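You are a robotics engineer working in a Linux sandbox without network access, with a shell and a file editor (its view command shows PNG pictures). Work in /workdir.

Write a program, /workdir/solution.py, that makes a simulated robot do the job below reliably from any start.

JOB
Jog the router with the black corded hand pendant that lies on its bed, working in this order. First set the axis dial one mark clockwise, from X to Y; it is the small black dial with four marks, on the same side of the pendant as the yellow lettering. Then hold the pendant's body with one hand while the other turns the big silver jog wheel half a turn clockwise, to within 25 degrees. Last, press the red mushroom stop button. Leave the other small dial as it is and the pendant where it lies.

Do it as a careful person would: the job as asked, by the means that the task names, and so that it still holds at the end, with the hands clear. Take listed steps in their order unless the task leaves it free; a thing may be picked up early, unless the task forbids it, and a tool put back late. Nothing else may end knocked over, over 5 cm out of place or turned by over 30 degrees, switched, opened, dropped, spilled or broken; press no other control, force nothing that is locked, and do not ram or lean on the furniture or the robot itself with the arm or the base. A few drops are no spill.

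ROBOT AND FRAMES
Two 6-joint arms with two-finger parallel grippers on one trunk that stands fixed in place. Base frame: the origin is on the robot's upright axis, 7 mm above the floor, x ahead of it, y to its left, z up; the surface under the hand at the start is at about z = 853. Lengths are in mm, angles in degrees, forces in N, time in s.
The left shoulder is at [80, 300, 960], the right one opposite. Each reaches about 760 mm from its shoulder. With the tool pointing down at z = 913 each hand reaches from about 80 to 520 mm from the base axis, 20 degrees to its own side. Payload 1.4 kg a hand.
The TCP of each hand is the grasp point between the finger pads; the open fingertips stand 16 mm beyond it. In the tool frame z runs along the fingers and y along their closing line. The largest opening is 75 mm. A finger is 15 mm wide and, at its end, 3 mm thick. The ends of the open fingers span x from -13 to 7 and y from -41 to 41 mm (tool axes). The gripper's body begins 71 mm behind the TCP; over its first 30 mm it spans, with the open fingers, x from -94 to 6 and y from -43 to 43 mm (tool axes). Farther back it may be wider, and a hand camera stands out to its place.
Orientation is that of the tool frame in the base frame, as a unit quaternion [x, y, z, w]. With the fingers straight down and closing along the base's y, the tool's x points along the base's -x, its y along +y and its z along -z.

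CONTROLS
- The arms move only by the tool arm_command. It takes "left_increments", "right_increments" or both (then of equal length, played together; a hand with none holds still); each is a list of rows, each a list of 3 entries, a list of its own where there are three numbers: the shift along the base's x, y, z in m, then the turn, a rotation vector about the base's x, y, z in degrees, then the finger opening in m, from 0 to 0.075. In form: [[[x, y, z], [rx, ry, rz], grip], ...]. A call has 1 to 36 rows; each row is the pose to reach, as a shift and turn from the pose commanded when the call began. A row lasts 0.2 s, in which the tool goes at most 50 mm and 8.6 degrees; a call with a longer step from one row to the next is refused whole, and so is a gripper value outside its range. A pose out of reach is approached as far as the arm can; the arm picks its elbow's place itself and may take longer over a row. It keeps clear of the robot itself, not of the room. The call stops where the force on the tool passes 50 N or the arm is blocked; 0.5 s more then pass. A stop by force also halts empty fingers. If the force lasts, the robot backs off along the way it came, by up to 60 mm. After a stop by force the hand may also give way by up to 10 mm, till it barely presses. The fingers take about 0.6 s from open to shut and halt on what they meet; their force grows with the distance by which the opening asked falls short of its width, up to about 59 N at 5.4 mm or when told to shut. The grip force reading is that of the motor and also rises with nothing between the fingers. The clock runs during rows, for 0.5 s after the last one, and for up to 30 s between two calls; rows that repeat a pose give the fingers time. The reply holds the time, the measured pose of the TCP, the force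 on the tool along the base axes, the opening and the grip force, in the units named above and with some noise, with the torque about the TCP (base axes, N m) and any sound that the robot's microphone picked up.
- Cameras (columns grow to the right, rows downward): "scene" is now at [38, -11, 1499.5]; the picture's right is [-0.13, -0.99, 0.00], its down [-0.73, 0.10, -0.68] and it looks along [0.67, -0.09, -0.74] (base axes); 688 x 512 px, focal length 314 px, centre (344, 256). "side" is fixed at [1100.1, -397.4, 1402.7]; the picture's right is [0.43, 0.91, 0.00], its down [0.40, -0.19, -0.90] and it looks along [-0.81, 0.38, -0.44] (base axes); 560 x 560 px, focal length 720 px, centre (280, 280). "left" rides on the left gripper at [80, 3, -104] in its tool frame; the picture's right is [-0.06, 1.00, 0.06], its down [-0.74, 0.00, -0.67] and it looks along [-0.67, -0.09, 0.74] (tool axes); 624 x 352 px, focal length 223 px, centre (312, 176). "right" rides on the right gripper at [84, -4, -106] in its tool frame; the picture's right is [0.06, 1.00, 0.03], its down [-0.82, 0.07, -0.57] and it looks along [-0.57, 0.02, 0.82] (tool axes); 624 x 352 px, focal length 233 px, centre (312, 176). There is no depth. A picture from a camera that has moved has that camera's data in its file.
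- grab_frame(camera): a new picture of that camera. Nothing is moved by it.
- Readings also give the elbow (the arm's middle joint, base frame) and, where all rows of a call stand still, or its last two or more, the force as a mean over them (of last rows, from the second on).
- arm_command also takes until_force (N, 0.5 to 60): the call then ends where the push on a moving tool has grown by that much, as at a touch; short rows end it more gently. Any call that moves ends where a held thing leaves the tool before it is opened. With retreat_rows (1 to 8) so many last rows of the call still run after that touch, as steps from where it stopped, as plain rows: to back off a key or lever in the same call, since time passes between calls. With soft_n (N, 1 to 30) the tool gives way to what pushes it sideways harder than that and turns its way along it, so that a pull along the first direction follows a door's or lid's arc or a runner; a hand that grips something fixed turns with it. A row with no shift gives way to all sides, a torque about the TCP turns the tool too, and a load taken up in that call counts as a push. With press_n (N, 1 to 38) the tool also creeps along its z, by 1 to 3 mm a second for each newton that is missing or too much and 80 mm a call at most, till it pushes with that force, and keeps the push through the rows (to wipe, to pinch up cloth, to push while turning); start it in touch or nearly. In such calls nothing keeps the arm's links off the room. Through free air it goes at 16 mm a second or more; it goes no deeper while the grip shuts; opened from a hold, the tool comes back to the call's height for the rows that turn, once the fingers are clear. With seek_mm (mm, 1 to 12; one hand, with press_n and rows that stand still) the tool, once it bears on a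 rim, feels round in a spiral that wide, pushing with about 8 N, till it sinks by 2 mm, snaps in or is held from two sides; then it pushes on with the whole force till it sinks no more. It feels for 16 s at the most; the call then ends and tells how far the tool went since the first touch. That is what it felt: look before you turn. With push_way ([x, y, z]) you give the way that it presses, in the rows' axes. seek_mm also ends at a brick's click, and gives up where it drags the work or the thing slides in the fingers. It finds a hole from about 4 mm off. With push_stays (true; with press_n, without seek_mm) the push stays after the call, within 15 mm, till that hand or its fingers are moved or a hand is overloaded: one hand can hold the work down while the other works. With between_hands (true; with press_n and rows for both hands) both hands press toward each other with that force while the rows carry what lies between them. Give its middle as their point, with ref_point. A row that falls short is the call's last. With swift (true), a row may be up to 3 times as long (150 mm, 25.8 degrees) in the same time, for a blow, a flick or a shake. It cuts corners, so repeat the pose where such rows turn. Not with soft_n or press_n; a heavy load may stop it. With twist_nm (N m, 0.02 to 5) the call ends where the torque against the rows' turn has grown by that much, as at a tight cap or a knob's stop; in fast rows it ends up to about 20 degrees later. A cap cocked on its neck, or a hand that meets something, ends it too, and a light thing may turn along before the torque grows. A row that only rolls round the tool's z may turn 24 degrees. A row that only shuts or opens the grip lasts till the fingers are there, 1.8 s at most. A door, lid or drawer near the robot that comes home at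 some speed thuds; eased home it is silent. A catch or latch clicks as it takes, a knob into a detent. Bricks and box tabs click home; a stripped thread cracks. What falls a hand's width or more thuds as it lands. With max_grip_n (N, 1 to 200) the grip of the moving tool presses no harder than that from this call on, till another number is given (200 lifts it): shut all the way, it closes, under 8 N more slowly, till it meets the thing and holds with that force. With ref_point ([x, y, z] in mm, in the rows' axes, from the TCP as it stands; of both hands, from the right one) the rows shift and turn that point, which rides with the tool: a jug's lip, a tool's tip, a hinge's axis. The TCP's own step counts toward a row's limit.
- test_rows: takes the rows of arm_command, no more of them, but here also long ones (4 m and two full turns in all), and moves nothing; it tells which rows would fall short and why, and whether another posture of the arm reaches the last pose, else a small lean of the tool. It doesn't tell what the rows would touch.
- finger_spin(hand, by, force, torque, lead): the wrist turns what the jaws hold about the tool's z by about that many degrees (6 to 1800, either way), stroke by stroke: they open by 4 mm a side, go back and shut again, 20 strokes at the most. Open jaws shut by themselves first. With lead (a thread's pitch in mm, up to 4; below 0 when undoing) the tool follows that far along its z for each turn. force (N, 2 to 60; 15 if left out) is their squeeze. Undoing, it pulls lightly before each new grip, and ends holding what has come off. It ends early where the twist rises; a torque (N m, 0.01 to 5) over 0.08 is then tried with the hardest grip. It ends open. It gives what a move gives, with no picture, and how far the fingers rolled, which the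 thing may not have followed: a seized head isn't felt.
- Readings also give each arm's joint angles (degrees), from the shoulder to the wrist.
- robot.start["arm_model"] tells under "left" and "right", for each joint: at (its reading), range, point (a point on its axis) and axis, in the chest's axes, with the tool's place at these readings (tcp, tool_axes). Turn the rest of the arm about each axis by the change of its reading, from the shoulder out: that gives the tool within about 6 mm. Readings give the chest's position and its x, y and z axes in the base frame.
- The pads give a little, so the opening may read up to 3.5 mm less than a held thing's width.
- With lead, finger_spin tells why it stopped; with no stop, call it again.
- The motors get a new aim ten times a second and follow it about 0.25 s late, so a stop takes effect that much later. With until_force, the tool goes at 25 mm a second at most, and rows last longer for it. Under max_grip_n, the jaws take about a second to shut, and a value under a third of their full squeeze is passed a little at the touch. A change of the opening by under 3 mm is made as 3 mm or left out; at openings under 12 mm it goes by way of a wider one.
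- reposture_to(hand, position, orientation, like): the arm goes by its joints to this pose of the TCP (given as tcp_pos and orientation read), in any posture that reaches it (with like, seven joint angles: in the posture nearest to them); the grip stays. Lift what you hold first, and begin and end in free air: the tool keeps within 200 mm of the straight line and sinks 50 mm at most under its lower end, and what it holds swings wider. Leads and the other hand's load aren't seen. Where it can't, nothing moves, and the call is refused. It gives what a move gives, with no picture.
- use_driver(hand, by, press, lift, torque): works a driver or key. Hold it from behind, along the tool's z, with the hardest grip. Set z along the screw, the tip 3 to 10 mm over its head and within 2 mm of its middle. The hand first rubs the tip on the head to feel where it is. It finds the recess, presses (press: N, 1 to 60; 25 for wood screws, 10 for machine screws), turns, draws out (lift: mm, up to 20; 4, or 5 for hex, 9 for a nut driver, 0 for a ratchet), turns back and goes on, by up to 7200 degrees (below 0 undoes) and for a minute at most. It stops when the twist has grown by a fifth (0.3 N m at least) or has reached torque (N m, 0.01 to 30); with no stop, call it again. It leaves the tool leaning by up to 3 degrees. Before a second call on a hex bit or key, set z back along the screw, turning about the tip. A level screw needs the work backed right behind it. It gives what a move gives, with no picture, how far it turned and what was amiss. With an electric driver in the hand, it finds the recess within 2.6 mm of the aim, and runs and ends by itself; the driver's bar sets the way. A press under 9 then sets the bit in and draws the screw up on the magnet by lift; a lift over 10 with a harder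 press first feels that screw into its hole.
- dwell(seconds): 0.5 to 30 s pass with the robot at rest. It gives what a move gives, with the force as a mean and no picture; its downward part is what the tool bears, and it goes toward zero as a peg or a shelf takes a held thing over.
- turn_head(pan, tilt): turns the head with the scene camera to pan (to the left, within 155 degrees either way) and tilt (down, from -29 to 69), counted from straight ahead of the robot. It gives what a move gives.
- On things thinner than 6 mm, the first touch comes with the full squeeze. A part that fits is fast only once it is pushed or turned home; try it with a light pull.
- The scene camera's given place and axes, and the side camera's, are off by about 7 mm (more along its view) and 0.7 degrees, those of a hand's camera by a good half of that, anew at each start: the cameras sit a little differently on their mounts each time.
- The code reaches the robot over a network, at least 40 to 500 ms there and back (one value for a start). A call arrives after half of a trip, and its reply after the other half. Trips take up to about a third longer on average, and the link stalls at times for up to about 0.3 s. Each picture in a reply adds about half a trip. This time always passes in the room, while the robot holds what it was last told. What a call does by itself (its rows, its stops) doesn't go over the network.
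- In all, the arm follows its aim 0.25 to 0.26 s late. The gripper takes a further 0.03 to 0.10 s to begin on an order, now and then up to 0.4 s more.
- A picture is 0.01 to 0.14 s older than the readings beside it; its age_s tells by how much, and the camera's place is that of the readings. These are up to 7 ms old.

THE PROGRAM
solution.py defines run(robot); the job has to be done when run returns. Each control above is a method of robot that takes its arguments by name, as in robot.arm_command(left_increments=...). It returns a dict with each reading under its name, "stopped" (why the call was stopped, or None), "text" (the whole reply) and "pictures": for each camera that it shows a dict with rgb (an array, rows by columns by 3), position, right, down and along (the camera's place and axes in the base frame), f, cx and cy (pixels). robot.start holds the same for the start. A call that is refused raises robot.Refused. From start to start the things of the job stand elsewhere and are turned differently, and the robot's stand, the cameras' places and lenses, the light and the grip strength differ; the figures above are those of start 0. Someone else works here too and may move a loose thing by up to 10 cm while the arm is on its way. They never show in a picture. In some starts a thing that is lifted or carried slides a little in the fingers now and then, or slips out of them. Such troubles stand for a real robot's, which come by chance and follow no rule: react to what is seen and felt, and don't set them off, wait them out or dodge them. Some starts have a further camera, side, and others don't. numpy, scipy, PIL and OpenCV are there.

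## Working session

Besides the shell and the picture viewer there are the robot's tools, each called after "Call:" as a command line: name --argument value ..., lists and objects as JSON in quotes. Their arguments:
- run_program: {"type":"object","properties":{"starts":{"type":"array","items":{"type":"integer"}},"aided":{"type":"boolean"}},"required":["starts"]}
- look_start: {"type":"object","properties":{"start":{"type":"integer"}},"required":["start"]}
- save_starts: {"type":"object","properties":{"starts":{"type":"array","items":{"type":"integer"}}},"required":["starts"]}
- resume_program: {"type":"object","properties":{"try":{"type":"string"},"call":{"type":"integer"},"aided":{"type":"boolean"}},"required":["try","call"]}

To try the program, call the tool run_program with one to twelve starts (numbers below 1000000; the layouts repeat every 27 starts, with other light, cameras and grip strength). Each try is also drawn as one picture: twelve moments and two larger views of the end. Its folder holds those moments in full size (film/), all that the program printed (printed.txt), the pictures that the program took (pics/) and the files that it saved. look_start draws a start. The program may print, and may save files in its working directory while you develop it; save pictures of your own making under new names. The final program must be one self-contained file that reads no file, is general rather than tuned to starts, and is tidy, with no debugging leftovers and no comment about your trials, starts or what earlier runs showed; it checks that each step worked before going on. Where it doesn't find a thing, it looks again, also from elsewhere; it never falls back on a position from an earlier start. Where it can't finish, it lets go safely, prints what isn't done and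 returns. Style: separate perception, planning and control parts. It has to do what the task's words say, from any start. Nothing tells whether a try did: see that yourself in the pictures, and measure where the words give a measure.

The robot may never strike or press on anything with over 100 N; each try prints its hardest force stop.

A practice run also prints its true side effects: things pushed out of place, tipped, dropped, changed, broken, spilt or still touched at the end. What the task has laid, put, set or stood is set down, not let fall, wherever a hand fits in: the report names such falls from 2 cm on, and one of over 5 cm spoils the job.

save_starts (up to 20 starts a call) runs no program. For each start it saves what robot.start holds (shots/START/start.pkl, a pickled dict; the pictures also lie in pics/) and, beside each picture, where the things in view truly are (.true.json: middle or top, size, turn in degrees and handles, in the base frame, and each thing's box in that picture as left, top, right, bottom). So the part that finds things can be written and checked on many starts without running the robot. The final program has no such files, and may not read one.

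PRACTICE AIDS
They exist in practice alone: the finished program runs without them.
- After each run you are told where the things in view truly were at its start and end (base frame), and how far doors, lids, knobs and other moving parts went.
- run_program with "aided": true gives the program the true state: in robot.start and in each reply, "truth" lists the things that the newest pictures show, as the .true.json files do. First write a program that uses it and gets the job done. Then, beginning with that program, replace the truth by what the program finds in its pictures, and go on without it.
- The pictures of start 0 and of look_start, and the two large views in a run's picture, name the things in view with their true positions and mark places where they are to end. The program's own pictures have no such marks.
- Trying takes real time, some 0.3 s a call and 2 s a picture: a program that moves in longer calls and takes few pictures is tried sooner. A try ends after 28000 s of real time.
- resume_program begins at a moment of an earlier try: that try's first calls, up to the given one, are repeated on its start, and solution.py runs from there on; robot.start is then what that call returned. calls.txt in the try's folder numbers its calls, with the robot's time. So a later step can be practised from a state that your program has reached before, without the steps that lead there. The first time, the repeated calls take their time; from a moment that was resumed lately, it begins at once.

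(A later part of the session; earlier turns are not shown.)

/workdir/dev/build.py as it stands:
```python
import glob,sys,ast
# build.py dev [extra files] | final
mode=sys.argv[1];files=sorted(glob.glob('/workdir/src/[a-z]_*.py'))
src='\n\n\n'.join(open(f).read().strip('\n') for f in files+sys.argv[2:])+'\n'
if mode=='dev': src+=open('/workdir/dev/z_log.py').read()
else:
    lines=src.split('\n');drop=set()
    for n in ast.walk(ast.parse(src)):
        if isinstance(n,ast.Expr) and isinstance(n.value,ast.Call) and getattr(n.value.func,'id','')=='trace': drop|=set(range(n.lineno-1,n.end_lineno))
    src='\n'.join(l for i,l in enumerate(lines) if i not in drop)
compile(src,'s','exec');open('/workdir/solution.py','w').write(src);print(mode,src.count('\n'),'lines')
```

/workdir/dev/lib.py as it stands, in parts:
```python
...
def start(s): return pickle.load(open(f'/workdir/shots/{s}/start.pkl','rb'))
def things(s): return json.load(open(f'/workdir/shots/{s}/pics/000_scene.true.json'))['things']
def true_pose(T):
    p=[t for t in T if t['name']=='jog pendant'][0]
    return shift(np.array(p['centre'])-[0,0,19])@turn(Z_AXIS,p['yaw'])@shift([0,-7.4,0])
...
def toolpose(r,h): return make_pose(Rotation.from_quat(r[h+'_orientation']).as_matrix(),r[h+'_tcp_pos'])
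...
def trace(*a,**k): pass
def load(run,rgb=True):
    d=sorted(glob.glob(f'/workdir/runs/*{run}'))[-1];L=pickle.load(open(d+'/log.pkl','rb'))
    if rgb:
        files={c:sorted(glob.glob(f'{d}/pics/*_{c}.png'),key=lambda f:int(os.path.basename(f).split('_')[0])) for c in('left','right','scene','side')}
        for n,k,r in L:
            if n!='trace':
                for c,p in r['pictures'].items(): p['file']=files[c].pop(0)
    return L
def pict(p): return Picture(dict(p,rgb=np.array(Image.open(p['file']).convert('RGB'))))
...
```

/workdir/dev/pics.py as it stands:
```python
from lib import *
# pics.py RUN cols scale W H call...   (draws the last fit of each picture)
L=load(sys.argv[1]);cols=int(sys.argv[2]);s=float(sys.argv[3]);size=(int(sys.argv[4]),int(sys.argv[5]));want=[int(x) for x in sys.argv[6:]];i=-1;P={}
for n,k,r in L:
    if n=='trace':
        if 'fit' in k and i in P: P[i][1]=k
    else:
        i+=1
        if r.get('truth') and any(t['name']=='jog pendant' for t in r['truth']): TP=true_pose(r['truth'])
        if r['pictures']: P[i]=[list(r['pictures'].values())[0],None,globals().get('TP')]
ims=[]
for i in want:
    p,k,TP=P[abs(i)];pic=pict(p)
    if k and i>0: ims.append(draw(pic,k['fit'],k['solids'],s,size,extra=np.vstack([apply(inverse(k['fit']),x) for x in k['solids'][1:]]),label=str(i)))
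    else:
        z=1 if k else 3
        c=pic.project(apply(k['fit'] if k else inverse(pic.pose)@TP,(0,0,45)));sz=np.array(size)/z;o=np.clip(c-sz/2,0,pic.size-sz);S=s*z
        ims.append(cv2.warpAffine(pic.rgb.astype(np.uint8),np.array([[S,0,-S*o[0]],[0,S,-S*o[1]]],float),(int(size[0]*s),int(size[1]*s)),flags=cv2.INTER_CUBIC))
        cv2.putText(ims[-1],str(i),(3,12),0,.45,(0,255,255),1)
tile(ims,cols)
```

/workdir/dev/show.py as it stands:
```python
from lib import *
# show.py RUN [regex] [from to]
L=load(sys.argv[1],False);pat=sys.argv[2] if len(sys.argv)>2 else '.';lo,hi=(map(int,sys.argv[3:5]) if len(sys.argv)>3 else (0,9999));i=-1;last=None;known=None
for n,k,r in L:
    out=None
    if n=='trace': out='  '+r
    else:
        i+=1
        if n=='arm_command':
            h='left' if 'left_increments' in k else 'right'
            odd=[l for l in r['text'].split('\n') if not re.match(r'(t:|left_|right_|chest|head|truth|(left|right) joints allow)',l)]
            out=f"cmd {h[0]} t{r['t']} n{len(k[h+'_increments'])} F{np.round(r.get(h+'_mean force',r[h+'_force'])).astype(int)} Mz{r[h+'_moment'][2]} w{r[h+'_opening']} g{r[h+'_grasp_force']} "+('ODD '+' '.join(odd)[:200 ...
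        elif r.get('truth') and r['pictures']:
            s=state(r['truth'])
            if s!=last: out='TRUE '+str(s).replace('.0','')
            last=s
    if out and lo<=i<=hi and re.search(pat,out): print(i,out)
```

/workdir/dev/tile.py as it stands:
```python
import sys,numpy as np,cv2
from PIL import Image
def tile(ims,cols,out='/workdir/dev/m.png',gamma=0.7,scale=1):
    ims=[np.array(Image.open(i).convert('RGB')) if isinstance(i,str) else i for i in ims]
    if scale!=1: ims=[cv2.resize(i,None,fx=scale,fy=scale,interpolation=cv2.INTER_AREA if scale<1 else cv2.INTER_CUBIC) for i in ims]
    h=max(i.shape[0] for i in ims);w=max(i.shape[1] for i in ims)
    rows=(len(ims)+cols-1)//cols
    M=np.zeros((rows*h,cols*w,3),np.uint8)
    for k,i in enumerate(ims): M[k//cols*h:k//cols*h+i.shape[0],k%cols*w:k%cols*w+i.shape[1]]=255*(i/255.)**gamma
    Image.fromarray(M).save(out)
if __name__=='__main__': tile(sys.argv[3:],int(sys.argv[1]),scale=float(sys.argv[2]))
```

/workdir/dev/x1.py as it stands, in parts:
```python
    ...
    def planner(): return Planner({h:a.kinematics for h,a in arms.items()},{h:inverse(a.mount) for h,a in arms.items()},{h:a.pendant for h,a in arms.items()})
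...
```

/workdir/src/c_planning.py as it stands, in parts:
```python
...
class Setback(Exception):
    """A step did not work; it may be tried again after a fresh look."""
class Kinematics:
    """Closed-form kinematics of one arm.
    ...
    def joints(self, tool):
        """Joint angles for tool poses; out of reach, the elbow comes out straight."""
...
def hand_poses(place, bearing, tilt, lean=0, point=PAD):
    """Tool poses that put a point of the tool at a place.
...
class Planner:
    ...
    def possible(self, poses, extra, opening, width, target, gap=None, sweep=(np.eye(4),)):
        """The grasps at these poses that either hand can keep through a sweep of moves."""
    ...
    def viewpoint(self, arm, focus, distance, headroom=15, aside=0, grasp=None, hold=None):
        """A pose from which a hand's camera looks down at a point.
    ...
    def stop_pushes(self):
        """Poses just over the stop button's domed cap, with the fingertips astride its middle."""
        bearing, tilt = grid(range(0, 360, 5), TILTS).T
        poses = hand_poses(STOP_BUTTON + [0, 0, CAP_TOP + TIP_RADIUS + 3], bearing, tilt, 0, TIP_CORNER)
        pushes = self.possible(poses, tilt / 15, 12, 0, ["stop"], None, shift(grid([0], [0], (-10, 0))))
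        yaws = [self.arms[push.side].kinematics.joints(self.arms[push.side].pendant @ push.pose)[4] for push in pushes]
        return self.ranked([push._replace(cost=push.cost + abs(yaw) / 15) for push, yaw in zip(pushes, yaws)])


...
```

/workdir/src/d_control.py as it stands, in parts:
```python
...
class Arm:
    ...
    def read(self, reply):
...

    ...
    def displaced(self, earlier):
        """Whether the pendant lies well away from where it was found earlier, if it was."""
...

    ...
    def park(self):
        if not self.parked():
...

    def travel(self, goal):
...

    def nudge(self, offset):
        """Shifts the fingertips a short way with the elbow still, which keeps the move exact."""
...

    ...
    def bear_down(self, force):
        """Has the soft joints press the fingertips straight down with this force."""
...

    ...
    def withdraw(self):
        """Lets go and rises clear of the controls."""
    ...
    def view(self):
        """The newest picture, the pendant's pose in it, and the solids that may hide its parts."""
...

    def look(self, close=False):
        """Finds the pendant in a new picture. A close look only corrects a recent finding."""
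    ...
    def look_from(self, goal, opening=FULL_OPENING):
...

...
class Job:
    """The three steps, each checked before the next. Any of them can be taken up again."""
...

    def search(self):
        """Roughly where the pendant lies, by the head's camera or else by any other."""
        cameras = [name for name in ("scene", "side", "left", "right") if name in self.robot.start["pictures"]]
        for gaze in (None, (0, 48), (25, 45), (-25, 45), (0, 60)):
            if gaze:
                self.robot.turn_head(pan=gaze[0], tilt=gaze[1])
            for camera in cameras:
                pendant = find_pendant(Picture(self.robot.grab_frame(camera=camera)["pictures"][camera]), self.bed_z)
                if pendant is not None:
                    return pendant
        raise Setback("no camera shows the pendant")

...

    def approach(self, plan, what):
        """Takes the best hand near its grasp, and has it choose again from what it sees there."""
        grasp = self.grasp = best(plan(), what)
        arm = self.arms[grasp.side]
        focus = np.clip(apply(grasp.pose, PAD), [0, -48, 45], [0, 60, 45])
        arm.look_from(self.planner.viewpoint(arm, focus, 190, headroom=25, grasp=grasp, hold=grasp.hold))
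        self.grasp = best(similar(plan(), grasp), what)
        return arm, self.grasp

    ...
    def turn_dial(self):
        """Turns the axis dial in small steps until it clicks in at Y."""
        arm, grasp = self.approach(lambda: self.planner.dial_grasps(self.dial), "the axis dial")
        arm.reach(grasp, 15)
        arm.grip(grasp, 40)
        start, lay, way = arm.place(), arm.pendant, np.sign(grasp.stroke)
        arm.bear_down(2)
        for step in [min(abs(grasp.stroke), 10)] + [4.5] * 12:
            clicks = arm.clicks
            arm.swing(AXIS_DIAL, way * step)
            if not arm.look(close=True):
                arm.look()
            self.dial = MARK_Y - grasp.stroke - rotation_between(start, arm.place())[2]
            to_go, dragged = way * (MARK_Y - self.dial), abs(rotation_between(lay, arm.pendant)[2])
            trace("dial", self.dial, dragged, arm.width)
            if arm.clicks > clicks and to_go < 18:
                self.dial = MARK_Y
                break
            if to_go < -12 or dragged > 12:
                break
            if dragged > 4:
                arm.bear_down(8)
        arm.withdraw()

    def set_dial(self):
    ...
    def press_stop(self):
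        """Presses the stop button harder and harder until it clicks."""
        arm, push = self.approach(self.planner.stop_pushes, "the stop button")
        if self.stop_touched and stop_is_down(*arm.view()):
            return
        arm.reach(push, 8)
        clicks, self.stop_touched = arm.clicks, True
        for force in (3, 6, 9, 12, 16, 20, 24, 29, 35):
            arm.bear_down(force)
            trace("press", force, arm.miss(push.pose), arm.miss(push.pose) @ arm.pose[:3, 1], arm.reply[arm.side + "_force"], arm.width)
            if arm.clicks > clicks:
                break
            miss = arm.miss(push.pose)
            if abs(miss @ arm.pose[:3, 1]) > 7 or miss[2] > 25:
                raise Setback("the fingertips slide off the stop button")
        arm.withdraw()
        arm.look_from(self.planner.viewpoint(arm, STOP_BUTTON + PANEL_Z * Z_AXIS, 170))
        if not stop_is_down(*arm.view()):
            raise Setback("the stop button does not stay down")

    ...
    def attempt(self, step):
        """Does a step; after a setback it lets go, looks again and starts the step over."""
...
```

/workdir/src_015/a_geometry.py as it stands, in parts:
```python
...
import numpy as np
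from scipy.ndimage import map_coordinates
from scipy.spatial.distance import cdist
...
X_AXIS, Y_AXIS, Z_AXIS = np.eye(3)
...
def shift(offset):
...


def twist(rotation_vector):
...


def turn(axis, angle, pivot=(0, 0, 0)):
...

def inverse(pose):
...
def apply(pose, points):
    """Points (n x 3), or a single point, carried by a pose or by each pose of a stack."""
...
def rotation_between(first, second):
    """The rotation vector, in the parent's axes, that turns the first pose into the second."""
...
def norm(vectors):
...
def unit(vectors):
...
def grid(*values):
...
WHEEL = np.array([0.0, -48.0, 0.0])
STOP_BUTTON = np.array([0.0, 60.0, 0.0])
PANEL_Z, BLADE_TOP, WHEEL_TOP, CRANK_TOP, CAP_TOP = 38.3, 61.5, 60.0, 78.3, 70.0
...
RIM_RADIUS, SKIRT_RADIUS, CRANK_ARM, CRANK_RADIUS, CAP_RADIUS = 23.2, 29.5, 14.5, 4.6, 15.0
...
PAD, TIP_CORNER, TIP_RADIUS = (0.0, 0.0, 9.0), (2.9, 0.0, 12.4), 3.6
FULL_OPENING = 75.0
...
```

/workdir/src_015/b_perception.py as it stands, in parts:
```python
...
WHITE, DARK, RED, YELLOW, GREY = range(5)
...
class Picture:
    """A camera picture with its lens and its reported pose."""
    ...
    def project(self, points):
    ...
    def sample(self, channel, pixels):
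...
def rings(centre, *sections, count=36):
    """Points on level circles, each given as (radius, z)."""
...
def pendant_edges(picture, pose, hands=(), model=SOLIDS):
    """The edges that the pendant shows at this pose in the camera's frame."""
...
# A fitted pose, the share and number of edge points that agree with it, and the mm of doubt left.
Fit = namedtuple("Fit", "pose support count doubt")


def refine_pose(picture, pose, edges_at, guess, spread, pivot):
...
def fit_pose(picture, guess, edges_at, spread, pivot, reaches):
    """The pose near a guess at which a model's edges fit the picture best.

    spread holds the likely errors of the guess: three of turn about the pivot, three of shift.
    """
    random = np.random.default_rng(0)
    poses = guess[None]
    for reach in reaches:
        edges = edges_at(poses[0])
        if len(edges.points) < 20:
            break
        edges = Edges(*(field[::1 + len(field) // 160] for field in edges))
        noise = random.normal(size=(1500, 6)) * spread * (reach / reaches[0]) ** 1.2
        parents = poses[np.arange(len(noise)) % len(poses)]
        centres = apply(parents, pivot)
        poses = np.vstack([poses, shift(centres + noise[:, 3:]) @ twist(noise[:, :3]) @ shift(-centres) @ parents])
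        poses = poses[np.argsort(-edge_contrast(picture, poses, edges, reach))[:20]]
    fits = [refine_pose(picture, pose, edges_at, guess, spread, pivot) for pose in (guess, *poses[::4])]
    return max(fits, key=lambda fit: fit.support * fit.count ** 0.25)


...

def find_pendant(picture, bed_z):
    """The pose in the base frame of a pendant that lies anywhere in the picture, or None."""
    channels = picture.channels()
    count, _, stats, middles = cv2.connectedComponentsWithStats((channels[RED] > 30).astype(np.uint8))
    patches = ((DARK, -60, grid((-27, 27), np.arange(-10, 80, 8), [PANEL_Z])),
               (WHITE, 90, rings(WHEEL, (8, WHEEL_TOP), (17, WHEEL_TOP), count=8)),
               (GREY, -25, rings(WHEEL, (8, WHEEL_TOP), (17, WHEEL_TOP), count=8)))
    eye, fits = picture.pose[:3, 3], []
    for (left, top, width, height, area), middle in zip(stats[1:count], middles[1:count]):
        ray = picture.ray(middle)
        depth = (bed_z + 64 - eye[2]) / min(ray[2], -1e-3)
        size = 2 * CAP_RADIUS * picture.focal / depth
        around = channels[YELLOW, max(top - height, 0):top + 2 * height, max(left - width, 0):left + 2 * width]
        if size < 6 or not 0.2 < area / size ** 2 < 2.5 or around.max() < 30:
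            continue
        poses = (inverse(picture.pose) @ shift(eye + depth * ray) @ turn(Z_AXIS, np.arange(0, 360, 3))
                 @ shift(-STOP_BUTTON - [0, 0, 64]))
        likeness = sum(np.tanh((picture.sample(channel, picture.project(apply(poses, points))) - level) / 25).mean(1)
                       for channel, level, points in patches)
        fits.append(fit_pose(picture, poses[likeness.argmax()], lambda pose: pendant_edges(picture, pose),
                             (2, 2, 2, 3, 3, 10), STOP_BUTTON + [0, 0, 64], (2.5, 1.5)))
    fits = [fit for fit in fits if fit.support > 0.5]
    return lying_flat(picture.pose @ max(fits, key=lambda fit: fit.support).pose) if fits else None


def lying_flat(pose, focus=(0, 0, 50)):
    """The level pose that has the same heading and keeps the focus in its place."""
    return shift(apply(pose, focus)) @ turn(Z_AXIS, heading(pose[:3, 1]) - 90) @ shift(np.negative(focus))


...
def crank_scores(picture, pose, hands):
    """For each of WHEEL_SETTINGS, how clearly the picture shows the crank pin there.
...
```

```bash
cd /workdir/dev && for s in 5403 49 1018; do echo == $s; python3 show.py 018_start$s 'press|REACH|ODD|close' | cut -c1-200 | tail -19; done; python3 pics.py 018_start5403 4 2 170 170 18 20 22 24 26 28 30 32 2>&1 | tail -1
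```

```text
== 5403
15   look right close 79.5 149 0.3 [0.4 -0.3 -0.1] [-0.1 -0.2 0.1]
17   look right close 90.3 191 0.3 [-0.4 0.9 -0.4] [-0.1 -0.1 0.2]
19   look right close 87.8 205 0.2 [0.1 0.5 -0.1] [0.2 0.2 -0.1]
21   look right close 74.5 169 0.3 [-1.2 0.1 -1.7] [-0.3 0.1 0.0]
21   press 3 [-0.6 -1.0 3.5] tip fwd/side/z [1.9 0.4 71.0] tilt 51.7 pend [-1.6 0.3 -1.7] [0.2 0.3 0.0] [-3.9, -1.0, 2.7] False
23   look right close 75.8 172 0.3 [-0.2 -0.4 -1.7] [-0.2 -0.1 0.0]
23   press 6 [-1.2 -0.4 3.6] tip fwd/side/z [1.3 0.5 71.0] tilt 51.3 pend [-2.0 -0.2 -3.4] [0.2 0.6 0.0] [-4.3, -1.3, 6.5] False
25   look right close 75.9 168 0.3 [-0.9 0.0 -2.1] [-0.3 -0.1 0.0]
25   press 9 [-2.0 -1.4 4.2] tip fwd/side/z [2.9 0.5 70.7] tilt 51.7 pend [-3.3 -0.2 -5.5] [0.2 0.9 0.0] [-2.7, -0.8, 8.9] False
27   look right close 79.2 174 0.3 [-1.6 1.1 -2.2] [-0.4 -0.1 0.2]
27   press 12 [-2.6 -3.0 4.6] tip fwd/side/z [4.4 0.7 70.4] tilt 52.1 pend [-5.4 1.0 -7.7] [0.2 1.4 0.3] [-5.3, -2.6, 10.8] False
29   look right close 77.4 171 0.3 [-0.3 -1.1 -1.8] [-0.3 -0.1 -0.1]
29   press 16 [-5.1 -1.2 4.5] tip fwd/side/z [5.6 0.6 70.1] tilt 52.1 pend [-5.9 -0.1 -9.5] [0.3 1.7 0.2] [1.0, 0.4, 14.9] False
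31   look right close 69.8 143 0.3 [-1.9 -0.6 -4.3] [-0.5 -0.2 0.0]
31   press 20 [-7.4 -3.4 7.7] tip fwd/side/z [9.8 1.0 69.2] tilt 53.0 pend [-8.4 -0.6 -13.8] [0.3 2.2 0.2] [1.2, 1.1, 17.0] False
32 cmd r t43.7 n5 F[-12  -4   0] Mz-0.04 w11.5 g0.0 ODD heard: click stops so far: 1 stopped in row 5 (right hand): the arm was blocked (hand on something outside); the commanded pose is now the measu
33 cmd r t46.3 n10 F[7 2 0] Mz-0.01 w11.5 g0.0 ODD stops so far: 1
34 cmd r t48.9 n10 F[ 2  1 -1] Mz-0.01 w11.5 g0.0 ODD stops so far: 1
35 cmd r t52.6 n16 F[4 0 2] Mz0.08 w11.5 g0.0 ODD stops so far: 1
== 49
17   look left close 53.2 159 0.4 [0.1 0.4 0.3] [0.1 0.1 0.0]
19   look left close 51.2 133 0.4 [-0.7 -1.3 0.0] [-0.0 0.0 0.2]
21   look left close 52.1 139 0.4 [0.2 -0.5 -2.2] [0.2 0.2 -0.4]
21   press 3 [0.6 0.5 4.3] tip fwd/side/z [-0.8 -0.3 70.9] tilt 63.2 pend [-0.0 -0.4 -2.2] [0.1 0.2 -0.4] [-1.4, -0.1, 5.6] False
23   look left close 50.0 136 0.4 [-1.1 0.7 -0.9] [-0.2 -0.4 0.2]
23   press 6 [0.1 -0.0 2.9] tip fwd/side/z [1.3 -0.2 71.0] tilt 62.8 pend [-0.7 0.2 -3.1] [0.0 -0.2 -0.2] [-2.8, 1.0, 6.7] False
25   look left close 49.2 136 0.4 [-0.2 0.5 -2.2] [0.4 0.0 -0.4]
25   press 9 [-1.3 0.6 4.7] tip fwd/side/z [1.7 -0.3 70.5] tilt 63.2 pend [-1.0 1.0 -5.3] [0.4 -0.1 -0.6] [-0.9, 0.9, 9.4] False
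26 cmd l t38.6 n5 F[ 1  0 13] Mz-0.02 w12.1 g0.9 ODD heard: click
27   look left close 42.3 104 0.6 [-1.5 0.3 -1.3] [0.5 0.7 0.1]
27   press 12 [-0.4 0.9 8.8] tip fwd/side/z [2.1 -0.5 65.6] tilt 63.3 pend [-3.3 1.6 -6.6] [0.7 0.6 -0.5] [0.8, 0.3, 12.9] True
29   look left close 39.3 95 0.6 [-0.1 0.1 -1.9] [0.1 0.2 -0.2]
29   press 16 [-2.1 1.2 9.3] tip fwd/side/z [2.6 -0.5 65.6] tilt 63.7 pend [-3.6 1.8 -8.5] [0.8 0.8 -0.7] [0.8, -1.5, 15.2] True
31   look left close 35.3 98 0.4 [3.1 -2.8 -8.0] [1.2 -0.2 2.3]
31   press 20 [-1.5 1.8 12.0] tip fwd/side/z [2.2 -1.3 61.1] tilt 63.3 pend [-3.6 1.8 -8.5] [0.8 0.8 -0.7] [1.0, -0.6, 17.0] True
32 cmd l t44.6 n5 F[-9  5  1] Mz0.02 w12.1 g0.1 ODD stops so far: 1 stopped in row 5 (left hand): the arm was blocked (hand on something outside); the commanded pose is now the measured one
33 cmd l t47.1 n10 F[ 7 -2  0] Mz0.01 w12.1 g0.0 ODD stops so far: 1
34 cmd l t49.7 n10 F[ 0  0 -1] Mz-0.03 w12.1 g0.1 ODD stops so far: 1
35 cmd l t53.9 n18 F[ 3 -1  0] Mz0.02 w12.1 g0.0 ODD stops so far: 1
== 1018
19   look right close 84.8 225 0.4 [-0.3 -0.3 -0.5] [0.1 0.2 -0.0]
19   press 3 [0.6 1.1 2.2] tip fwd/side/z [-0.7 -0.5 71.3] tilt 40.6 pend [-0.4 -0.5 -0.5] [-0.2 0.1 -0.0] [-3.8, -2.1, 3.8] False
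21   look right close 84.7 224 0.4 [-0.3 0.2 -0.8] [0.1 0.1 -0.0]
21   press 6 [0.7 0.6 2.7] tip fwd/side/z [-0.7 -0.5 71.1] tilt 40.6 pend [-0.8 -0.4 -1.3] [-0.3 0.2 -0.1] [0.2, -0.1, 8.6] False
23   look right close 84.0 223 0.4 [-0.3 -0.3 -0.9] [0.2 0.2 0.1]
23   press 9 [0.7 1.2 2.8] tip fwd/side/z [-0.8 -0.5 71.1] tilt 40.5 pend [-1.4 -0.9 -2.2] [-0.4 0.4 0.0] [-1.5, 1.1, 10.6] False
25   look right close 85.6 225 0.4 [-0.5 -0.2 -0.9] [0.1 0.0 0.1]
25   press 12 [1.0 1.2 2.9] tip fwd/side/z [-0.8 -0.5 71.0] tilt 40.7 pend [-2.1 -1.2 -3.1] [-0.5 0.6 0.1] [-2.0, 0.2, 12.8] False
27   look right close 85.3 225 0.4 [-1.3 -0.6 -1.5] [0.3 0.4 -0.1]
27   press 16 [1.8 1.6 3.4] tip fwd/side/z [-1.0 -0.6 71.0] tilt 40.7 pend [-3.7 -2.2 -4.6] [-0.8 0.9 0.0] [-0.7, 0.1, 17.4] False
28 cmd r t48.0 n5 F[-2 -2 19] Mz0.07 w11.7 g0.2 ODD heard: click
29   look right close 70.6 195 0.5 [-1.4 -0.5 -1.3] [0.2 0.2 0.2]
29   press 20 [2.1 1.7 7.9] tip fwd/side/z [-1.0 -0.5 66.3] tilt 39.9 pend [-5.4 -2.8 -5.9] [-1.0 1.1 0.2] [-2.0, -1.8, 19.0] True
31   look right close 71.3 196 0.5 [-1.4 -1.0 -4.9] [0.5 0.4 -0.0]
31   press 24 [2.2 2.3 11.3] tip fwd/side/z [-1.2 -0.5 66.5] tilt 39.9 pend [-7.3 -4.1 -10.7] [-1.3 1.7 0.2] [-1.1, -0.9, 22.1] True
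33   look right close 72.5 200 0.5 [-1.0 0.1 -3.4] [0.4 0.3 0.1]
33   press 29 [2.0 1.4 9.9] tip fwd/side/z [-1.3 -0.5 66.5] tilt 40.2 pend [-8.8 -4.3 -14.2] [-1.6 2.2 0.2] [1.0, 1.4, 27.9] True
34 cmd r t55.5 n5 F[-5 -2  0] Mz-0.02 w11.7 g0.1 ODD stops so far: 1 stopped in row 5 (right hand): the arm was blocked (hand on something outside); the commanded pose is now the measured one
35 cmd r t59.8 n18 F[2 1 2] Mz0.02 w11.7 g0.1 ODD stops so far: 1
KeyError: 18
```

```bash
cd /workdir/dev && cat > blk.py <<'E'
from lib import *
for run in sys.argv[1:]:
    L=load(run,False);st=L[0][2];C={h:toolpose(st,h) for h in('left','right')};K={h:Kinematics(st,h) for h in C};print('==',run);i=-1
    for n,k,r in L:
        if n=='trace': continue
        i+=1
        if n!='arm_command': continue
        h='left' if 'left_increments' in k else 'right';row=k[h+'_increments'][-1];M0=globals().get('M')
        c=C[h].copy();c[:3,3]+=np.array(row[0])*1000;c[:3,:3]=twist(row[1])[:3,:3]@c[:3,:3];M=toolpose(r,h)
        ref=M0 if r['stopped'] else M
        d=(c-ref)[:3,3]
        if norm(d)>18: print(i,'dev',d,round(norm(d)),'rot %.1f'%norm(rotation_between(ref,c)),K[h].joints(c)-K[h].joints(ref),r[h+'_force'],'STOP' if r['stopped'] else '',r.get('heard',''))
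        C[h]=M if r['stopped'] else c
E
python3 blk.py 018_start5403 018_start49 018_start1018 013_start5 011_start24
```

```text
== 018_start5403
20 dev [-16.1  -4.7 -40.8] 44 rot 7.3 [-0.   2.5  0.   4.8 -0.1  0.1] [-3.9, -1.0, 2.7]  
22 dev [-30.2  -8.3 -67. ] 74 rot 11.8 [0.1 3.5 1.7 6.6 0.  0.1] [-4.3, -1.3, 6.5]  
24 dev [-46.9 -13.5 -90.6] 103 rot 17.0 [ 0.   4.7  2.5  9.8 -0.   0.1] [-2.7, -0.8, 8.9]  
26 dev [ -64.2  -20.1 -112.3] 131 rot 22.1 [-0.1  5.9  3.2 13.1  0.1  0.1] [-5.3, -2.6, 10.8]  
28 dev [ -90.4  -26.7 -139.8] 169 rot 28.7 [ 0.   7.2  5.1 16.4  0.2  0.1] [1.0, 0.4, 14.9]  
30 dev [-119.6  -35.7 -160.8] 204 rot 35.9 [ 0.1  8.4  6.  21.5  0.3  0.1] [1.2, 1.1, 17.0]  
32 dev [-148.3  -44.1 -183.5] 240 rot 42.7 [ 0.1 10.1  7.5 25.1  0.3  0.2] [-11.8, -3.8, 0.0] STOP click
33 dev [ 9.   2.5 26.8] 28 rot 5.2 [ 0.1 -1.7  0.7 -4.2  0.3 -0.1] [6.8, 1.6, -0.2]  
34 dev [10.6  2.3 32.7] 34 rot 5.9 [ 0.  -1.7 -0.1 -4.1  0.3 -0.2] [2.1, 1.0, -1.1]  
35 dev [ 8.4  0.8 19.7] 21 rot 4.7 [ 0.7 -1.6 -2.1 -0.9  1.3  0.6] [3.8, 0.1, 1.9]  
== 018_start49
20 dev [-13.9   6.9 -44.6] 47 rot 6.8 [ 0.1  2.1  1.4  3.3  0.1 -0.1] [-1.4, -0.1, 5.6]  
22 dev [-29.2  13.2 -75.6] 82 rot 12.5 [ 0.1  3.3  2.3  6.8 -0.1 -0.1] [-2.8, 1.0, 6.7]  
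24 dev [ -45.9   20.2 -103.1] 115 rot 18.3 [ 0.1  4.7  2.7 11.  -0.1 -0. ] [-0.9, 0.9, 9.4]  
26 dev [ -63.4   28.  -125.2] 143 rot 23.2 [ 0.1  5.6  3.7 13.9 -0.1  0.1] [0.8, 0.3, 12.9]  click
28 dev [ -90.8   39.7 -157.3] 186 rot 30.9 [ 0.1  7.3  4.7 18.9 -0.3 -0.1] [0.8, -1.5, 15.2]  
30 dev [-119.8   52.8 -182.7] 225 rot 38.0 [ 0.1  8.7  6.2 23.1 -0.3  0. ] [1.0, -0.6, 17.0]  
32 dev [-151.2   66.2 -208.3] 266 rot 45.4 [ 0.1 10.4  7.8 27.3 -0.4  0. ] [-8.9, 4.8, 1.4] STOP 
33 dev [ 7.2 -3.4 23.8] 25 rot 5.3 [ 0.1 -1.   0.7 -5.   0.3 -0.3] [7.4, -1.7, -0.1]  
34 dev [ 7.3 -3.9 28.6] 30 rot 5.8 [ 0.  -1.   0.3 -5.   0.3 -0.2] [-0.2, -0.2, -1.2]  
35 dev [ 6.1 -2.3 17.6] 19 rot 4.7 [-0.5 -2.4 -0.7 -1.6 -0.4 -0.6] [3.0, -0.6, 0.5]  
== 018_start1018
18 dev [ -9.   -6.6 -26.8] 29 rot 4.7 [-0.2  2.   0.7  1.9 -0.1 -0. ] [-3.8, -2.1, 3.8]  
20 dev [-19.3 -12.6 -43.7] 49 rot 8.4 [-0.2  3.1  1.5  3.9 -0.1 -0.1] [0.2, -0.1, 8.6]  
22 dev [-30.3 -18.2 -59.7] 69 rot 11.9 [-0.1  4.   2.6  5.3  0.2  0.1] [-1.5, 1.1, 10.6]  
24 dev [-41.5 -24.3 -74.5] 89 rot 15.8 [-0.   5.3  2.9  7.7  0.5  0.1] [-2.0, 0.2, 12.8]  
26 dev [-56.6 -32.7 -92.5] 113 rot 20.4 [-0.1  6.7  4.   9.8  0.5  0.1] [-0.7, 0.1, 17.4]  
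28 dev [ -72.3  -41.4 -103.9] 133 rot 24.4 [-0.1  7.3  5.6 11.5  0.5  0.1] [-2.0, -1.8, 19.0]  click
30 dev [ -88.3  -49.8 -114.4] 153 rot 28.7 [-0.   8.5  6.2 14.   0.7  0.1] [-1.1, -0.9, 22.1]  
32 dev [-109.3  -61.9 -127.2] 179 rot 34.5 [-0.1 10.1  7.3 17.1  0.9  0.2] [1.0, 1.4, 27.9]  
34 dev [-136.   -76.5 -142.9] 212 rot 41.8 [-0.1 12.1  9.  20.6  1.   0.2] [-5.1, -2.2, 0.4] STOP 
35 dev [ 7.6  6.1 17.5] 20 rot 4.2 [ 1.5 -1.8 -2.3 -0.1  0.5  1.7] [2.5, 1.0, 1.5]  
== 013_start5
27 dev [ -8.3   7.  -27. ] 29 rot 4.3 [ 0.1  1.7  0.8  1.8 -0.2 -0.2] [-4.6, 2.1, 2.6]  
32 dev [ -6.4   6.  -22.5] 24 rot 3.9 [ 0.2  1.8 -0.1  2.3  0.2  0.7] [-6.9, 2.8, 1.0]  
34 dev [ -6.9   6.1 -22.3] 24 rot 3.7 [ 0.2  1.5  0.5  1.8 -0.   0.4] [-2.0, 0.3, 4.3]  
36 dev [ -6.9   5.8 -21.8] 24 rot 3.7 [ 0.1  1.5  0.4  1.9 -0.3  0.2] [-0.4, 0.7, 2.5]  
38 dev [ -6.4   5.7 -20.9] 23 rot 4.0 [ 0.1  1.9 -0.6  2.8 -0.3  0.6] [-5.7, 2.2, 1.7]  click
62 dev [ -5.9   6.1 -19. ] 21 rot 2.8 [ 0.2  0.9  1.1  0.8 -0.7  0.4] [0.4, 0.0, 3.1]  
128 dev [-14.4   7.7 -34.9] 39 rot 6.3 [ 0.1  1.7  1.2  3.4 -0.1 -0. ] [3.4, -2.3, 4.4]  
129 dev [-26.8  14.2 -58.3] 66 rot 10.9 [ 0.1  2.8  2.2  5.8 -0.3  0.1] [-1.5, 1.4, 6.1]  
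130 dev [-41.5  20.7 -80.1] 93 rot 15.8 [ 0.1  4.   2.9  8.8 -0.6  0.2] [3.3, -1.5, 10.5]  
131 dev [-56.4  28.  -99.6] 118 rot 20.4 [ 0.1  5.2  3.7 11.5 -0.6  0.2] [-3.2, 1.1, 10.4]  
132 dev [ -78.8   38.3 -124.3] 152 rot 26.7 [ 0.1  6.6  5.  15.1 -0.8  0.3] [2.4, -0.7, 15.0]  
133 dev [ -98.    47.3 -139.5] 177 rot 31.7 [ 0.1  8.1  5.5 18.1 -0.9  0.2] [1.5, -0.7, 19.4]  click
== 011_start24
29 dev [ -7.2  -5.5 -31.1] 32 rot 4.5 [-0.   1.5  1.1  1.8  0.7 -0.1] [-12.9, -4.0, 1.0]  
30 dev [ -6.4  -6.1 -18. ] 20 rot 3.9 [0.1 0.1 1.2 2.1 1.5 0.5] [3.7, 0.6, 1.8]  
32 dev [ -7.2  -6.2 -18.7] 21 rot 3.8 [0.  0.1 1.3 2.1 1.2 0.4] [6.3, 3.1, 2.3]  
34 dev [ -7.3  -6.8 -18.7] 21 rot 3.9 [0.1 0.1 1.2 2.3 1.4 0.4] [6.4, 2.5, 2.5]  
36 dev [ -7.6  -7.1 -18.6] 21 rot 3.6 [ 0.  -0.1  1.8  1.6  1.2  0.3] [5.2, 3.0, 1.6]  
38 dev [ -7.9  -6.7 -18.6] 21 rot 4.0 [ 0.1  0.2  0.9  2.8  1.  -0. ] [2.5, 2.0, 0.7]  
40 dev [ -6.3  -7.5 -28.6] 30 rot 4.8 [-0.   1.6 -0.1  3.1  1.1  0.1] [-4.7, -2.6, 2.8]  click
71 dev [ -7.6   3.4 -20.4] 22 rot 2.9 [0.1 1.3 0.8 0.9 0.2 0.2] [-3.5, 2.3, 2.3]  
166 dev [ 0.9  0.9 19.8] 20 rot 1.8 [-0.  -0.6 -2.   0.8 -0.3 -0.2] [-0.4, 0.0, -3.1]  
397 dev [ -5.1   3.3 -21.2] 22 rot 2.9 [ 0.1  1.6  0.5  0.7 -0.4 -0.5] [-2.5, 0.2, 1.4]  
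399 dev [ -4.9   4.2 -20.6] 22 rot 2.8 [ 0.2  1.4  0.7  0.5 -0.3 -0.5] [1.7, -1.3, 0.8]  
405 dev [ -3.4   4.1 -20.5] 21 rot 2.7 [ 0.2  1.9 -0.2  0.8 -0.5 -0.4] [-5.4, 1.4, -0.1]  
407 dev [ -3.3   4.  -20.5] 21 rot 2.7 [ 0.2  2.  -0.2  0.8 -0.4 -0.4] [-0.6, 0.6, 1.6]  
408 dev [-11.1   7.2 -32.8] 35 rot 4.9 [ 0.3  2.4  0.6  1.8 -0.2 -0.2] [1.1, -1.3, 3.4]  
480 dev [ -5.3  -0.5 -19.9] 21 rot 2.7 [-0.4  1.4  0.8  0.4 -0.7 -0.7] [0.7, 0.4, 1.3]  
482 dev [ -4.5  -0.3 -17.7] 18 rot 2.5 [-0.3  1.7 -0.1  0.8 -0.4 -0.7] [-5.4, 3.1, 0.3]  
490 dev [ -4.8   2.3 -19.8] 21 rot 2.6 [-0.   1.8  0.2  0.6 -0.4 -0.4] [0.8, 0.2, 1.6]  
492 dev [ -4.7   1.8 -17.6] 18 rot 2.4 [-0.1  1.5  0.3  0.5 -0.4 -0.4] [-2.6, 0.7, 1.2]  
493 dev [ -9.2   3.7 -25. ] 27 rot 3.8 [ 0.   2.   0.4  1.4 -0.2 -0.1] [1.1, -0.9, 3.3]  
546 dev [ -5.4   0.3 -21.9] 23 rot 2.9 [-0.1  1.5  0.7  0.7  0.1 -0.6] [0.7, -0.3, 1.8]  
548 dev [ -4.1   1.5 -18.8] 19 rot 2.5 [ 0.   1.3  0.6  0.5 -0.  -0.6] [-4.9, 2.3, -0.6]  
552 dev [-19.    7.8 -47.5] 52 rot 8.0 [ 0.   2.8  1.3  3.8 -0.2 -1. ] [0.3, -0.5, 4.1]  
553 dev [-32.3  13.  -71.3] 79 rot 12.4 [-0.   4.2  2.1  6.1 -0.1 -0.9] [-0.4, 1.8, 7.3]  
554 dev [ -51.7   21.4 -100.3] 115 rot 18.5 [ 0.   6.   3.2  9.3 -0.1 -1. ] [-3.1, 1.8, 9.9]  
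555 dev [ -78.    31.3 -132.1] 157 rot 25.7 [-0.   8.3  4.5 12.9  0.1 -1. ] [-3.3, 0.8, 15.5]  
556 dev [-111.    44.  -158.5] 198 rot 34.0 [-0.1 10.8  5.3 17.9  0.2 -1. ] [-5.0, 1.7, 20.1]  click
```

```bash
cd /workdir && python3 - <<'E'
p='src/d_control.py';s=open(p).read()
old=s[s.index('        for force in (3, 6, 9, 12, 16'):s.index('        arm.withdraw()\n        arm.look_from(self.planner.viewpoint(arm, STOP_BUTTON')]
new='''        for force in (3, 6, 9, 12, 15, 18, 21, 26, 31):
            arm.bear_down(force)
            trace("press", force, arm.miss(push.pose), arm.reply[arm.side + "_force"], arm.clicks > clicks)
            if arm.clicks > clicks:
                break
            arm.look(close=True)
            miss = arm.miss(push.pose)
            trace("   tip", -miss @ unit(np.cross(arm.pose[:3, 1], Z_AXIS)), -miss @ arm.pose[:3, 1], -miss[2], arm.sighted)
            if norm(miss[:2]) > 8 or miss[2] > 25:
                raise Setback("the fingertips slide off the stop button")
            if norm(miss[:2]) > 1.5:
                arm.nudge(miss * [1, 1, 0])
'''
s=s.replace(old,new)
s=s.replace('"""Presses the stop button harder and harder until it clicks."""','"""Presses the stop button harder and harder until it clicks, keeping the fingertips on its middle."""')
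old=s[s.index('    def search(self):'):s.index('    def approach(self')]
new='''    def sightings(self):
        """Rough poses of the pendant, from one camera and one turn of the head after another."""
        cameras = [name for name in ("scene", "side", "left", "right") if name in self.robot.start["pictures"]]
        for gaze in (None, (0, 48), (25, 45), (-25, 45), (0, 60)):
            if gaze:
                self.robot.turn_head(pan=gaze[0], tilt=gaze[1])
            for camera in cameras:
                pendant = find_pendant(Picture(self.robot.grab_frame(camera=camera)["pictures"][camera]), self.bed_z)
                if pendant is not None:
                    yield pendant

    def confirm(self, arm, pendant):
        """Whether a hand's camera finds the pendant near this rough pose."""
        earlier, arm.pendant, arm.located = arm.located, pendant, None
        arm.opening = FULL_OPENING
        arm.travel(self.planner.viewpoint(arm, PANEL_Z * Z_AXIS, 220, headroom=35))
        if arm.look():
            if arm.displaced(earlier):
                self.planner.failures.clear()
            arm.located = arm.pendant
            self.crank_views.append(crank_scores(*arm.view()))
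        arm.park()
        return arm.located is not None

    def locate(self):
        """Finds the pendant afresh and has each hand take a look at it."""
        for arm in self.arms.values():
            arm.park()
        for pendant in self.sightings():
            if all(self.confirm(arm, pendant) for arm in self.arms.values()):
                return
        raise Setback("the cameras do not find the pendant")

'''
s=s.replace(old,new)
open(p,'w').write(s)

p='src/c_planning.py';s=open(p).read()
old='''        poses = hand_poses(STOP_BUTTON + [0, 0, CAP_TOP + TIP_RADIUS + 3], bearing, tilt, 0, TIP_CORNER)
        pushes = self.possible(poses, tilt / 15, 12,'''
new='''        places = STOP_BUTTON + apply(turn(Z_AXIS, bearing), (-1.5, 0, CAP_TOP + TIP_RADIUS + 3))
        poses = hand_poses(places, bearing, tilt, 0, TIP_CORNER)
        pushes = self.possible(poses, tilt / 4, 12,'''
assert old in s; s=s.replace(old,new)
open(p,'w').write(s)

p='src/b_perception.py';s=open(p).read()
old=s[s.index('def find_pendant('):s.index('def lying_flat(')]
new='''def likely_headings(picture, poses):
    """Of poses all round the stop button, the few that best put dark housing and grey wheel in their places."""
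    housing = grid((-27, 27), np.arange(-80, 50, 8), [PANEL_Z])
    wheel = rings(WHEEL, (8, WHEEL_TOP), (17, WHEEL_TOP), count=8)
    likeness = 0
    for channel, points, weight in ((DARK, housing, 2), (WHITE, wheel, 1), (GREY, wheel, 1)):
        values = picture.sample(channel, picture.project(apply(poses, points)))
        bed = np.median(values)
        likeness = likeness + weight * np.tanh((values - bed / 2) / (abs(bed) / 5 + 5)).mean(1)
    peaks = np.flatnonzero(likeness == maximum_filter1d(likeness, len(poses) // 10, mode="wrap"))
    return poses[peaks[np.argsort(-likeness[peaks])[:3]]]


def find_pendant(picture, bed_z):
    """The pose in the base frame of a pendant that lies anywhere in the picture, or None."""
    channels = picture.channels()
    count, _, stats, middles = cv2.connectedComponentsWithStats((channels[RED] > 30).astype(np.uint8))
    eye, cap, fits = picture.pose[:3, 3], STOP_BUTTON + (CAP_TOP - 6) * Z_AXIS, []
    for (left, top, width, height, area), middle in zip(stats[1:count], middles[1:count]):
        ray = picture.ray(middle)
        depth = (bed_z + cap[2] - eye[2]) / min(ray[2], -1e-3)
        size = 2 * CAP_RADIUS * picture.focal / depth
        around = channels[YELLOW, max(top - height, 0):top + 2 * height, max(left - width, 0):left + 2 * width]
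        if size < 6 or not 0.2 < area / size ** 2 < 2.5 or around.max() < 30:
            continue
        poses = inverse(picture.pose) @ shift(eye + depth * ray) @ turn(Z_AXIS, np.arange(0, 360, 3)) @ shift(-cap)
        fits += [fit_pose(picture, guess, lambda pose: pendant_edges(picture, pose), (2, 2, 2, 3, 3, 10), cap,
                          (2.5, 1.5)) for guess in likely_headings(picture, poses)]
    fits = [fit for fit in fits if fit.support > 0.5]
    return lying_flat(picture.pose @ max(fits, key=merit).pose) if fits else None


'''
s=s.replace(old,new)
s=s.replace('''    return max(fits, key=lambda fit: fit.support * fit.count ** 0.25)''','''    return max(fits, key=merit)''')
old='''Fit = namedtuple("Fit", "pose support count doubt")

'''
new=old+'''
def merit(fit):
    return fit.support * fit.count ** 0.25

'''
s=s.replace(old,new)
open(p,'w').write(s)
p='src/a_geometry.py';s=open(p).read()
s=s.replace("import map_coordinates","import map_coordinates, maximum_filter1d");open(p,'w').write(s)
E
cd dev && cat > tfind3.py <<'E'
from lib import *
import lib
items=[]
for d in sorted(os.listdir('/workdir/shots'),key=int):
    st=start(d)
    for c in sys.argv[1:]:
        if c in st['pictures']: items.append((d+c,Picture(st['pictures'][c]),true_pose(things(d)),st['left_tcp_pos'][2]-30))
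L=load('017_start5403');i=-1
for n,k,r in L:
    if n=='trace': continue
    i+=1
    if i in(3,172,180): items.append(('5403_%d'%i,pict(r['pictures']['scene']),true_pose(r['truth']),857))
_fp=lib.fit_pose;F=[]
def fp(picture,guess,*a):
    f=_fp(picture,guess,*a);F.append((f,picture.pose@f.pose));return f
lib.fit_pose=fp;E=[];M=[];t=time.time()
for name,pic,T,bed in items:
    F.clear();p=find_pendant(pic,bed)
    if p is None: print(name,'none');continue
    e=np.r_[(p-T)[:3,3],rotation_between(T,p)[2]];E.append(e)
    ok=[norm((q-T)[:3,3])<40 and abs(rotation_between(T,q)[2])<10 for f,q in F]
    g=max([merit(f) for (f,q),o in zip(F,ok) if o]+[0]);b=max([merit(f) for (f,q),o in zip(F,ok) if not o]+[0]);M.append((g,b))
    if g-b<0.4 or not ok[0] or abs(e[3])>4: print(name,e,ok,'%.2f %.2f'%(g,b))
E=np.array(E);M=np.array(M);print(len(E),E.mean(0),E.std(0),abs(E).max(0),M.min(0),M.max(0),(time.time()-t)/len(items))
E
python3 tfind3.py scene
```

```text
1scene [11.   0.3 -4.5 -2.2] [np.False_, np.False_, np.False_, np.True_, np.False_, np.False_] 3.01 1.05
2scene [-18.2  -4.1   8.3  -9.5] [np.True_, np.False_, np.False_] 1.62 1.02
4scene [  0.5 -17.   -1.6 -12.7] [np.False_, np.False_, np.False_] 0.00 1.43
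5scene [-18.9  -4.9  -4.5  -3.6] [np.False_, np.False_, np.False_, np.True_, np.False_, np.False_] 2.80 0.94
8scene [-1.7 -8.3 10.4 -0.6] [np.False_, np.False_, np.False_, np.True_, np.False_, np.False_] 2.95 1.28
9scene [22.5 -7.9 -7.5 -4. ] [np.False_, np.False_, np.False_, np.True_, np.False_, np.False_] 2.39 0.96
11scene [-10.3   7.   -2.4  -7.2] [np.True_, np.False_, np.False_] 2.09 1.18
12scene [-8.7  2.3  4.8 -1. ] [np.False_, np.False_, np.False_, np.False_, np.False_, np.False_, np.False_, np.False_, np.False_, np.False_, np.False_, np.False_, np.True_, np.False_, np.False_] 2.48 1.14
15scene [19.7  3.1  3.7  0.8] [np.False_, np.False_, np.False_, np.True_, np.False_, np.False_] 2.64 1.08
16scene [-3.8 -1.6 -1.1 -9.3] [np.True_, np.False_, np.False_] 1.67 0.94
18scene [-5.5 -4.3 -2.5 -0.1] [np.False_, np.False_, np.False_, np.True_, np.False_, np.False_] 2.84 1.13
20scene [ 4.4 -2.8  2.3  0.4] [np.False_, np.False_, np.False_, np.False_, np.False_, np.False_, np.True_, np.False_, np.False_] 2.83 1.05
22scene [  6.2 -14.3  -1.7  -4.6] [np.True_, np.False_, np.False_] 2.87 1.31
23scene [ 6.   3.2  7.8 -4.5] [np.True_, np.False_, np.False_] 2.79 0.99
24scene [-7.9 -9.1 -1.8 -6. ] [np.False_, np.False_, np.False_, np.True_, np.False_, np.False_] 2.06 1.07
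27scene [-1.3  0.2  4.   1.7] [np.False_, np.False_, np.False_, np.False_, np.False_, np.False_, np.True_, np.False_, np.False_] 2.75 1.23
28scene [-10.6   9.1  -0.3  -9. ] [np.True_, np.False_, np.False_] 2.09 0.86
29scene [13.7 -0.5  5.1 -3.5] [np.False_, np.False_, np.False_, np.True_, np.False_, np.False_] 3.07 1.17
31scene [ -1.3  -4.5  -4.8 -12.2] [np.False_, np.False_, np.False_] 0.00 1.74
34scene [-4.9  3.2  6.5  1.7] [np.False_, np.False_, np.False_, np.False_, np.False_, np.False_, np.True_, np.False_, np.False_] 3.04 1.05
37scene [ 4.4 -1.7  2.4 -0.5] [np.False_, np.False_, np.False_, np.False_, np.False_, np.False_, np.True_, np.False_, np.False_] 2.80 0.98
38scene [-2.8 -3.9  7.5 -7.3] [np.False_, np.False_, np.False_, np.False_, np.False_, np.False_, np.True_, np.False_, np.False_] 2.27 1.13
43 [-0.6 -0.9  0.8 -2. ] [10.6  7.4  5.5  3.9] [22.5 17.  13.9 12.7] [0.  0.8] [3.1 1.7] 0.49403876482054243
```

Call:
save_starts --starts '[7001,7002,7003,7004,7005,7006,7007,7008,7009,7010,7011,7012,7013,7014,7015,7016,7017,7018,7019,7020]'

```text
shots/7001: start.pkl, pics/000_scene.true.json, pics/000_right.true.json, pics/000_left.true.json, pics/000_side.true.json
shots/7002: start.pkl, pics/000_scene.true.json, pics/000_right.true.json, pics/000_left.true.json, pics/000_side.true.json
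shots/7003: start.pkl, pics/000_scene.true.json, pics/000_right.true.json, pics/000_left.true.json, pics/000_side.true.json
shots/7004: start.pkl, pics/000_scene.true.json, pics/000_right.true.json, pics/000_left.true.json, pics/000_side.true.json
shots/7005: start.pkl, pics/000_scene.true.json, pics/000_right.true.json, pics/000_left.true.json, pics/000_side.true.json
shots/7006: start.pkl, pics/000_scene.true.json, pics/000_right.true.json, pics/000_left.true.json, pics/000_side.true.json
shots/7007: start.pkl, pics/000_scene.true.json, pics/000_right.true.json, pics/000_left.true.json, pics/000_side.true.json
shots/7008: start.pkl, pics/000_scene.true.json, pics/000_right.true.json, pics/000_left.true.json, pics/000_side.true.json
shots/7009: start.pkl, pics/000_scene.true.json, pics/000_right.true.json, pics/000_left.true.json, pics/000_side.true.json
shots/7010: start.pkl, pics/000_scene.true.json, pics/000_right.true.json, pics/000_left.true.json, pics/000_side.true.json
shots/7011: start.pkl, pics/000_scene.true.json, pics/000_right.true.json, pics/000_left.true.json, pics/000_side.true.json
shots/7012: start.pkl, pics/000_scene.true.json, pics/000_right.true.json, pics/000_left.true.json, pics/000_side.true.json
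shots/7013: start.pkl, pics/000_scene.true.json, pics/000_right.true.json, pics/000_left.true.json, pics/000_side.true.json
shots/7014: start.pkl, pics/000_scene.true.json, pics/000_right.true.json, pics/000_left.true.json, pics/000_side.true.json
shots/7015: start.pkl, pics/000_scene.true.json, pics/000_right.true.json, pics/000_left.true.json, pics/000_side.true.json
shots/7016: start.pkl, pics/000_scene.true.json, pics/000_right.true.json, pics/000_left.true.json, pics/000_side.true.json
shots/7017: start.pkl, pics/000_scene.true.json, pics/000_right.true.json, pics/000_left.true.json, pics/000_side.true.json
shots/7018: start.pkl, pics/000_scene.true.json, pics/000_right.true.json, pics/000_left.true.json, pics/000_side.true.json
shots/7019: start.pkl, pics/000_scene.true.json, pics/000_right.true.json, pics/000_left.true.json, pics/000_side.true.json
shots/7020: start.pkl, pics/000_scene.true.json, pics/000_right.true.json, pics/000_left.true.json, pics/000_side.true.json
```

```bash
cd /workdir && python3 - <<'E'
p='src/b_perception.py';s=open(p).read()
s=s.replace("np.arange(-80, 50, 8), [PANEL_Z])","np.arange(-10, 80, 8), [PANEL_Z])")
s=s.replace("for channel, points, weight in ((DARK, housing, 2), (WHITE, wheel, 1), (GREY, wheel, 1)):","for channel, points in ((DARK, housing), (WHITE, wheel), (GREY, wheel)):")
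s=s.replace("likeness + weight * np.tanh","likeness + np.tanh")
open(p,'w').write(s)
E
cd dev; sed -i 's/ or not ok\[0\]//; s/print(name,e,ok,/print(name,e,[int(o) for o in ok],/' tfind3.py; python3 tfind3.py scene; python3 tfind3.py side | tail -12
```

```text
5scene [-21.2  -4.1  -3.1  -5.3] [0, 0, 0, 1, 0, 0] 2.54 1.12
11scene [-10.3   7.   -2.4  -7.2] [1, 0, 0] 2.09 0.77
16scene [-3.8 -1.6 -1.1 -9.3] [1, 0, 0] 1.67 1.08
24scene [-7.9 -9.1 -1.8 -6. ] [0, 0, 0, 1, 0, 0] 2.06 1.07
38scene [-2.8 -3.9  7.5 -7.3] [0, 0, 0, 0, 0, 0, 1, 0, 0] 2.27 0.96
7004scene [-15.3  -3.1  -2.5 -10.9] [0, 0, 0] 0.00 1.88
7009scene [ -6.4   6.2  -1.2 -12. ] [0, 0, 0, 0, 0, 0] 0.00 1.99
7016scene [ 5.4  2.8  6.3 -4.3] [1, 0, 0] 2.31 0.92
63 [ 1.2  0.   0.  -1.2] [10.5  7.   5.2  2.9] [29.4 16.7 13.8 12. ] [0.  0.6] [3.1 2. ] 0.48085689166235546
2side none
10side none
18side none
7001side none
7013side none
58 [-0.1  0.4 -1.   0.1] [5.6 6.2 3.6 0.5] [18.3 22.5 11.5  1.2] [2.4 0.6] [3.5 1.4] 0.4514703220791287
```

```bash
cd /workdir && python3 - <<'E'
p='src/b_perception.py';s=open(p).read()
old="    return poses[peaks[np.argsort(-likeness[peaks])[:3]]]\n"
new="""    peaks = peaks[np.argsort(-likeness[peaks])[:3]]
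    return poses[np.r_[peaks, peaks - 3, peaks + 3] % len(poses)]
"""
assert old in s;s=s.replace(old,new)
open(p,'w').write(s)
E
cd dev; python3 tfind3.py scene
cat > x_press.py <<'E'
def run(robot):
    job = Job(robot)
    job.attempt(job.press_stop)
E
cd .. && python3 dev/build.py dev dev/x_press.py
```

```text
31scene [ 8.6 -3.5 -1.8 -4.6] [1, 0, 0, 1, 0, 0, 1, 0, 0] 3.00 1.05
63 [ 2.1 -0.1 -0.3 -0.5] [10.2  7.   5.3  1.4] [29.6 17.2 15.9  4.6] [2.2 0.9] [3.1 2. ] 1.6274380721743145
dev 1395 lines
```

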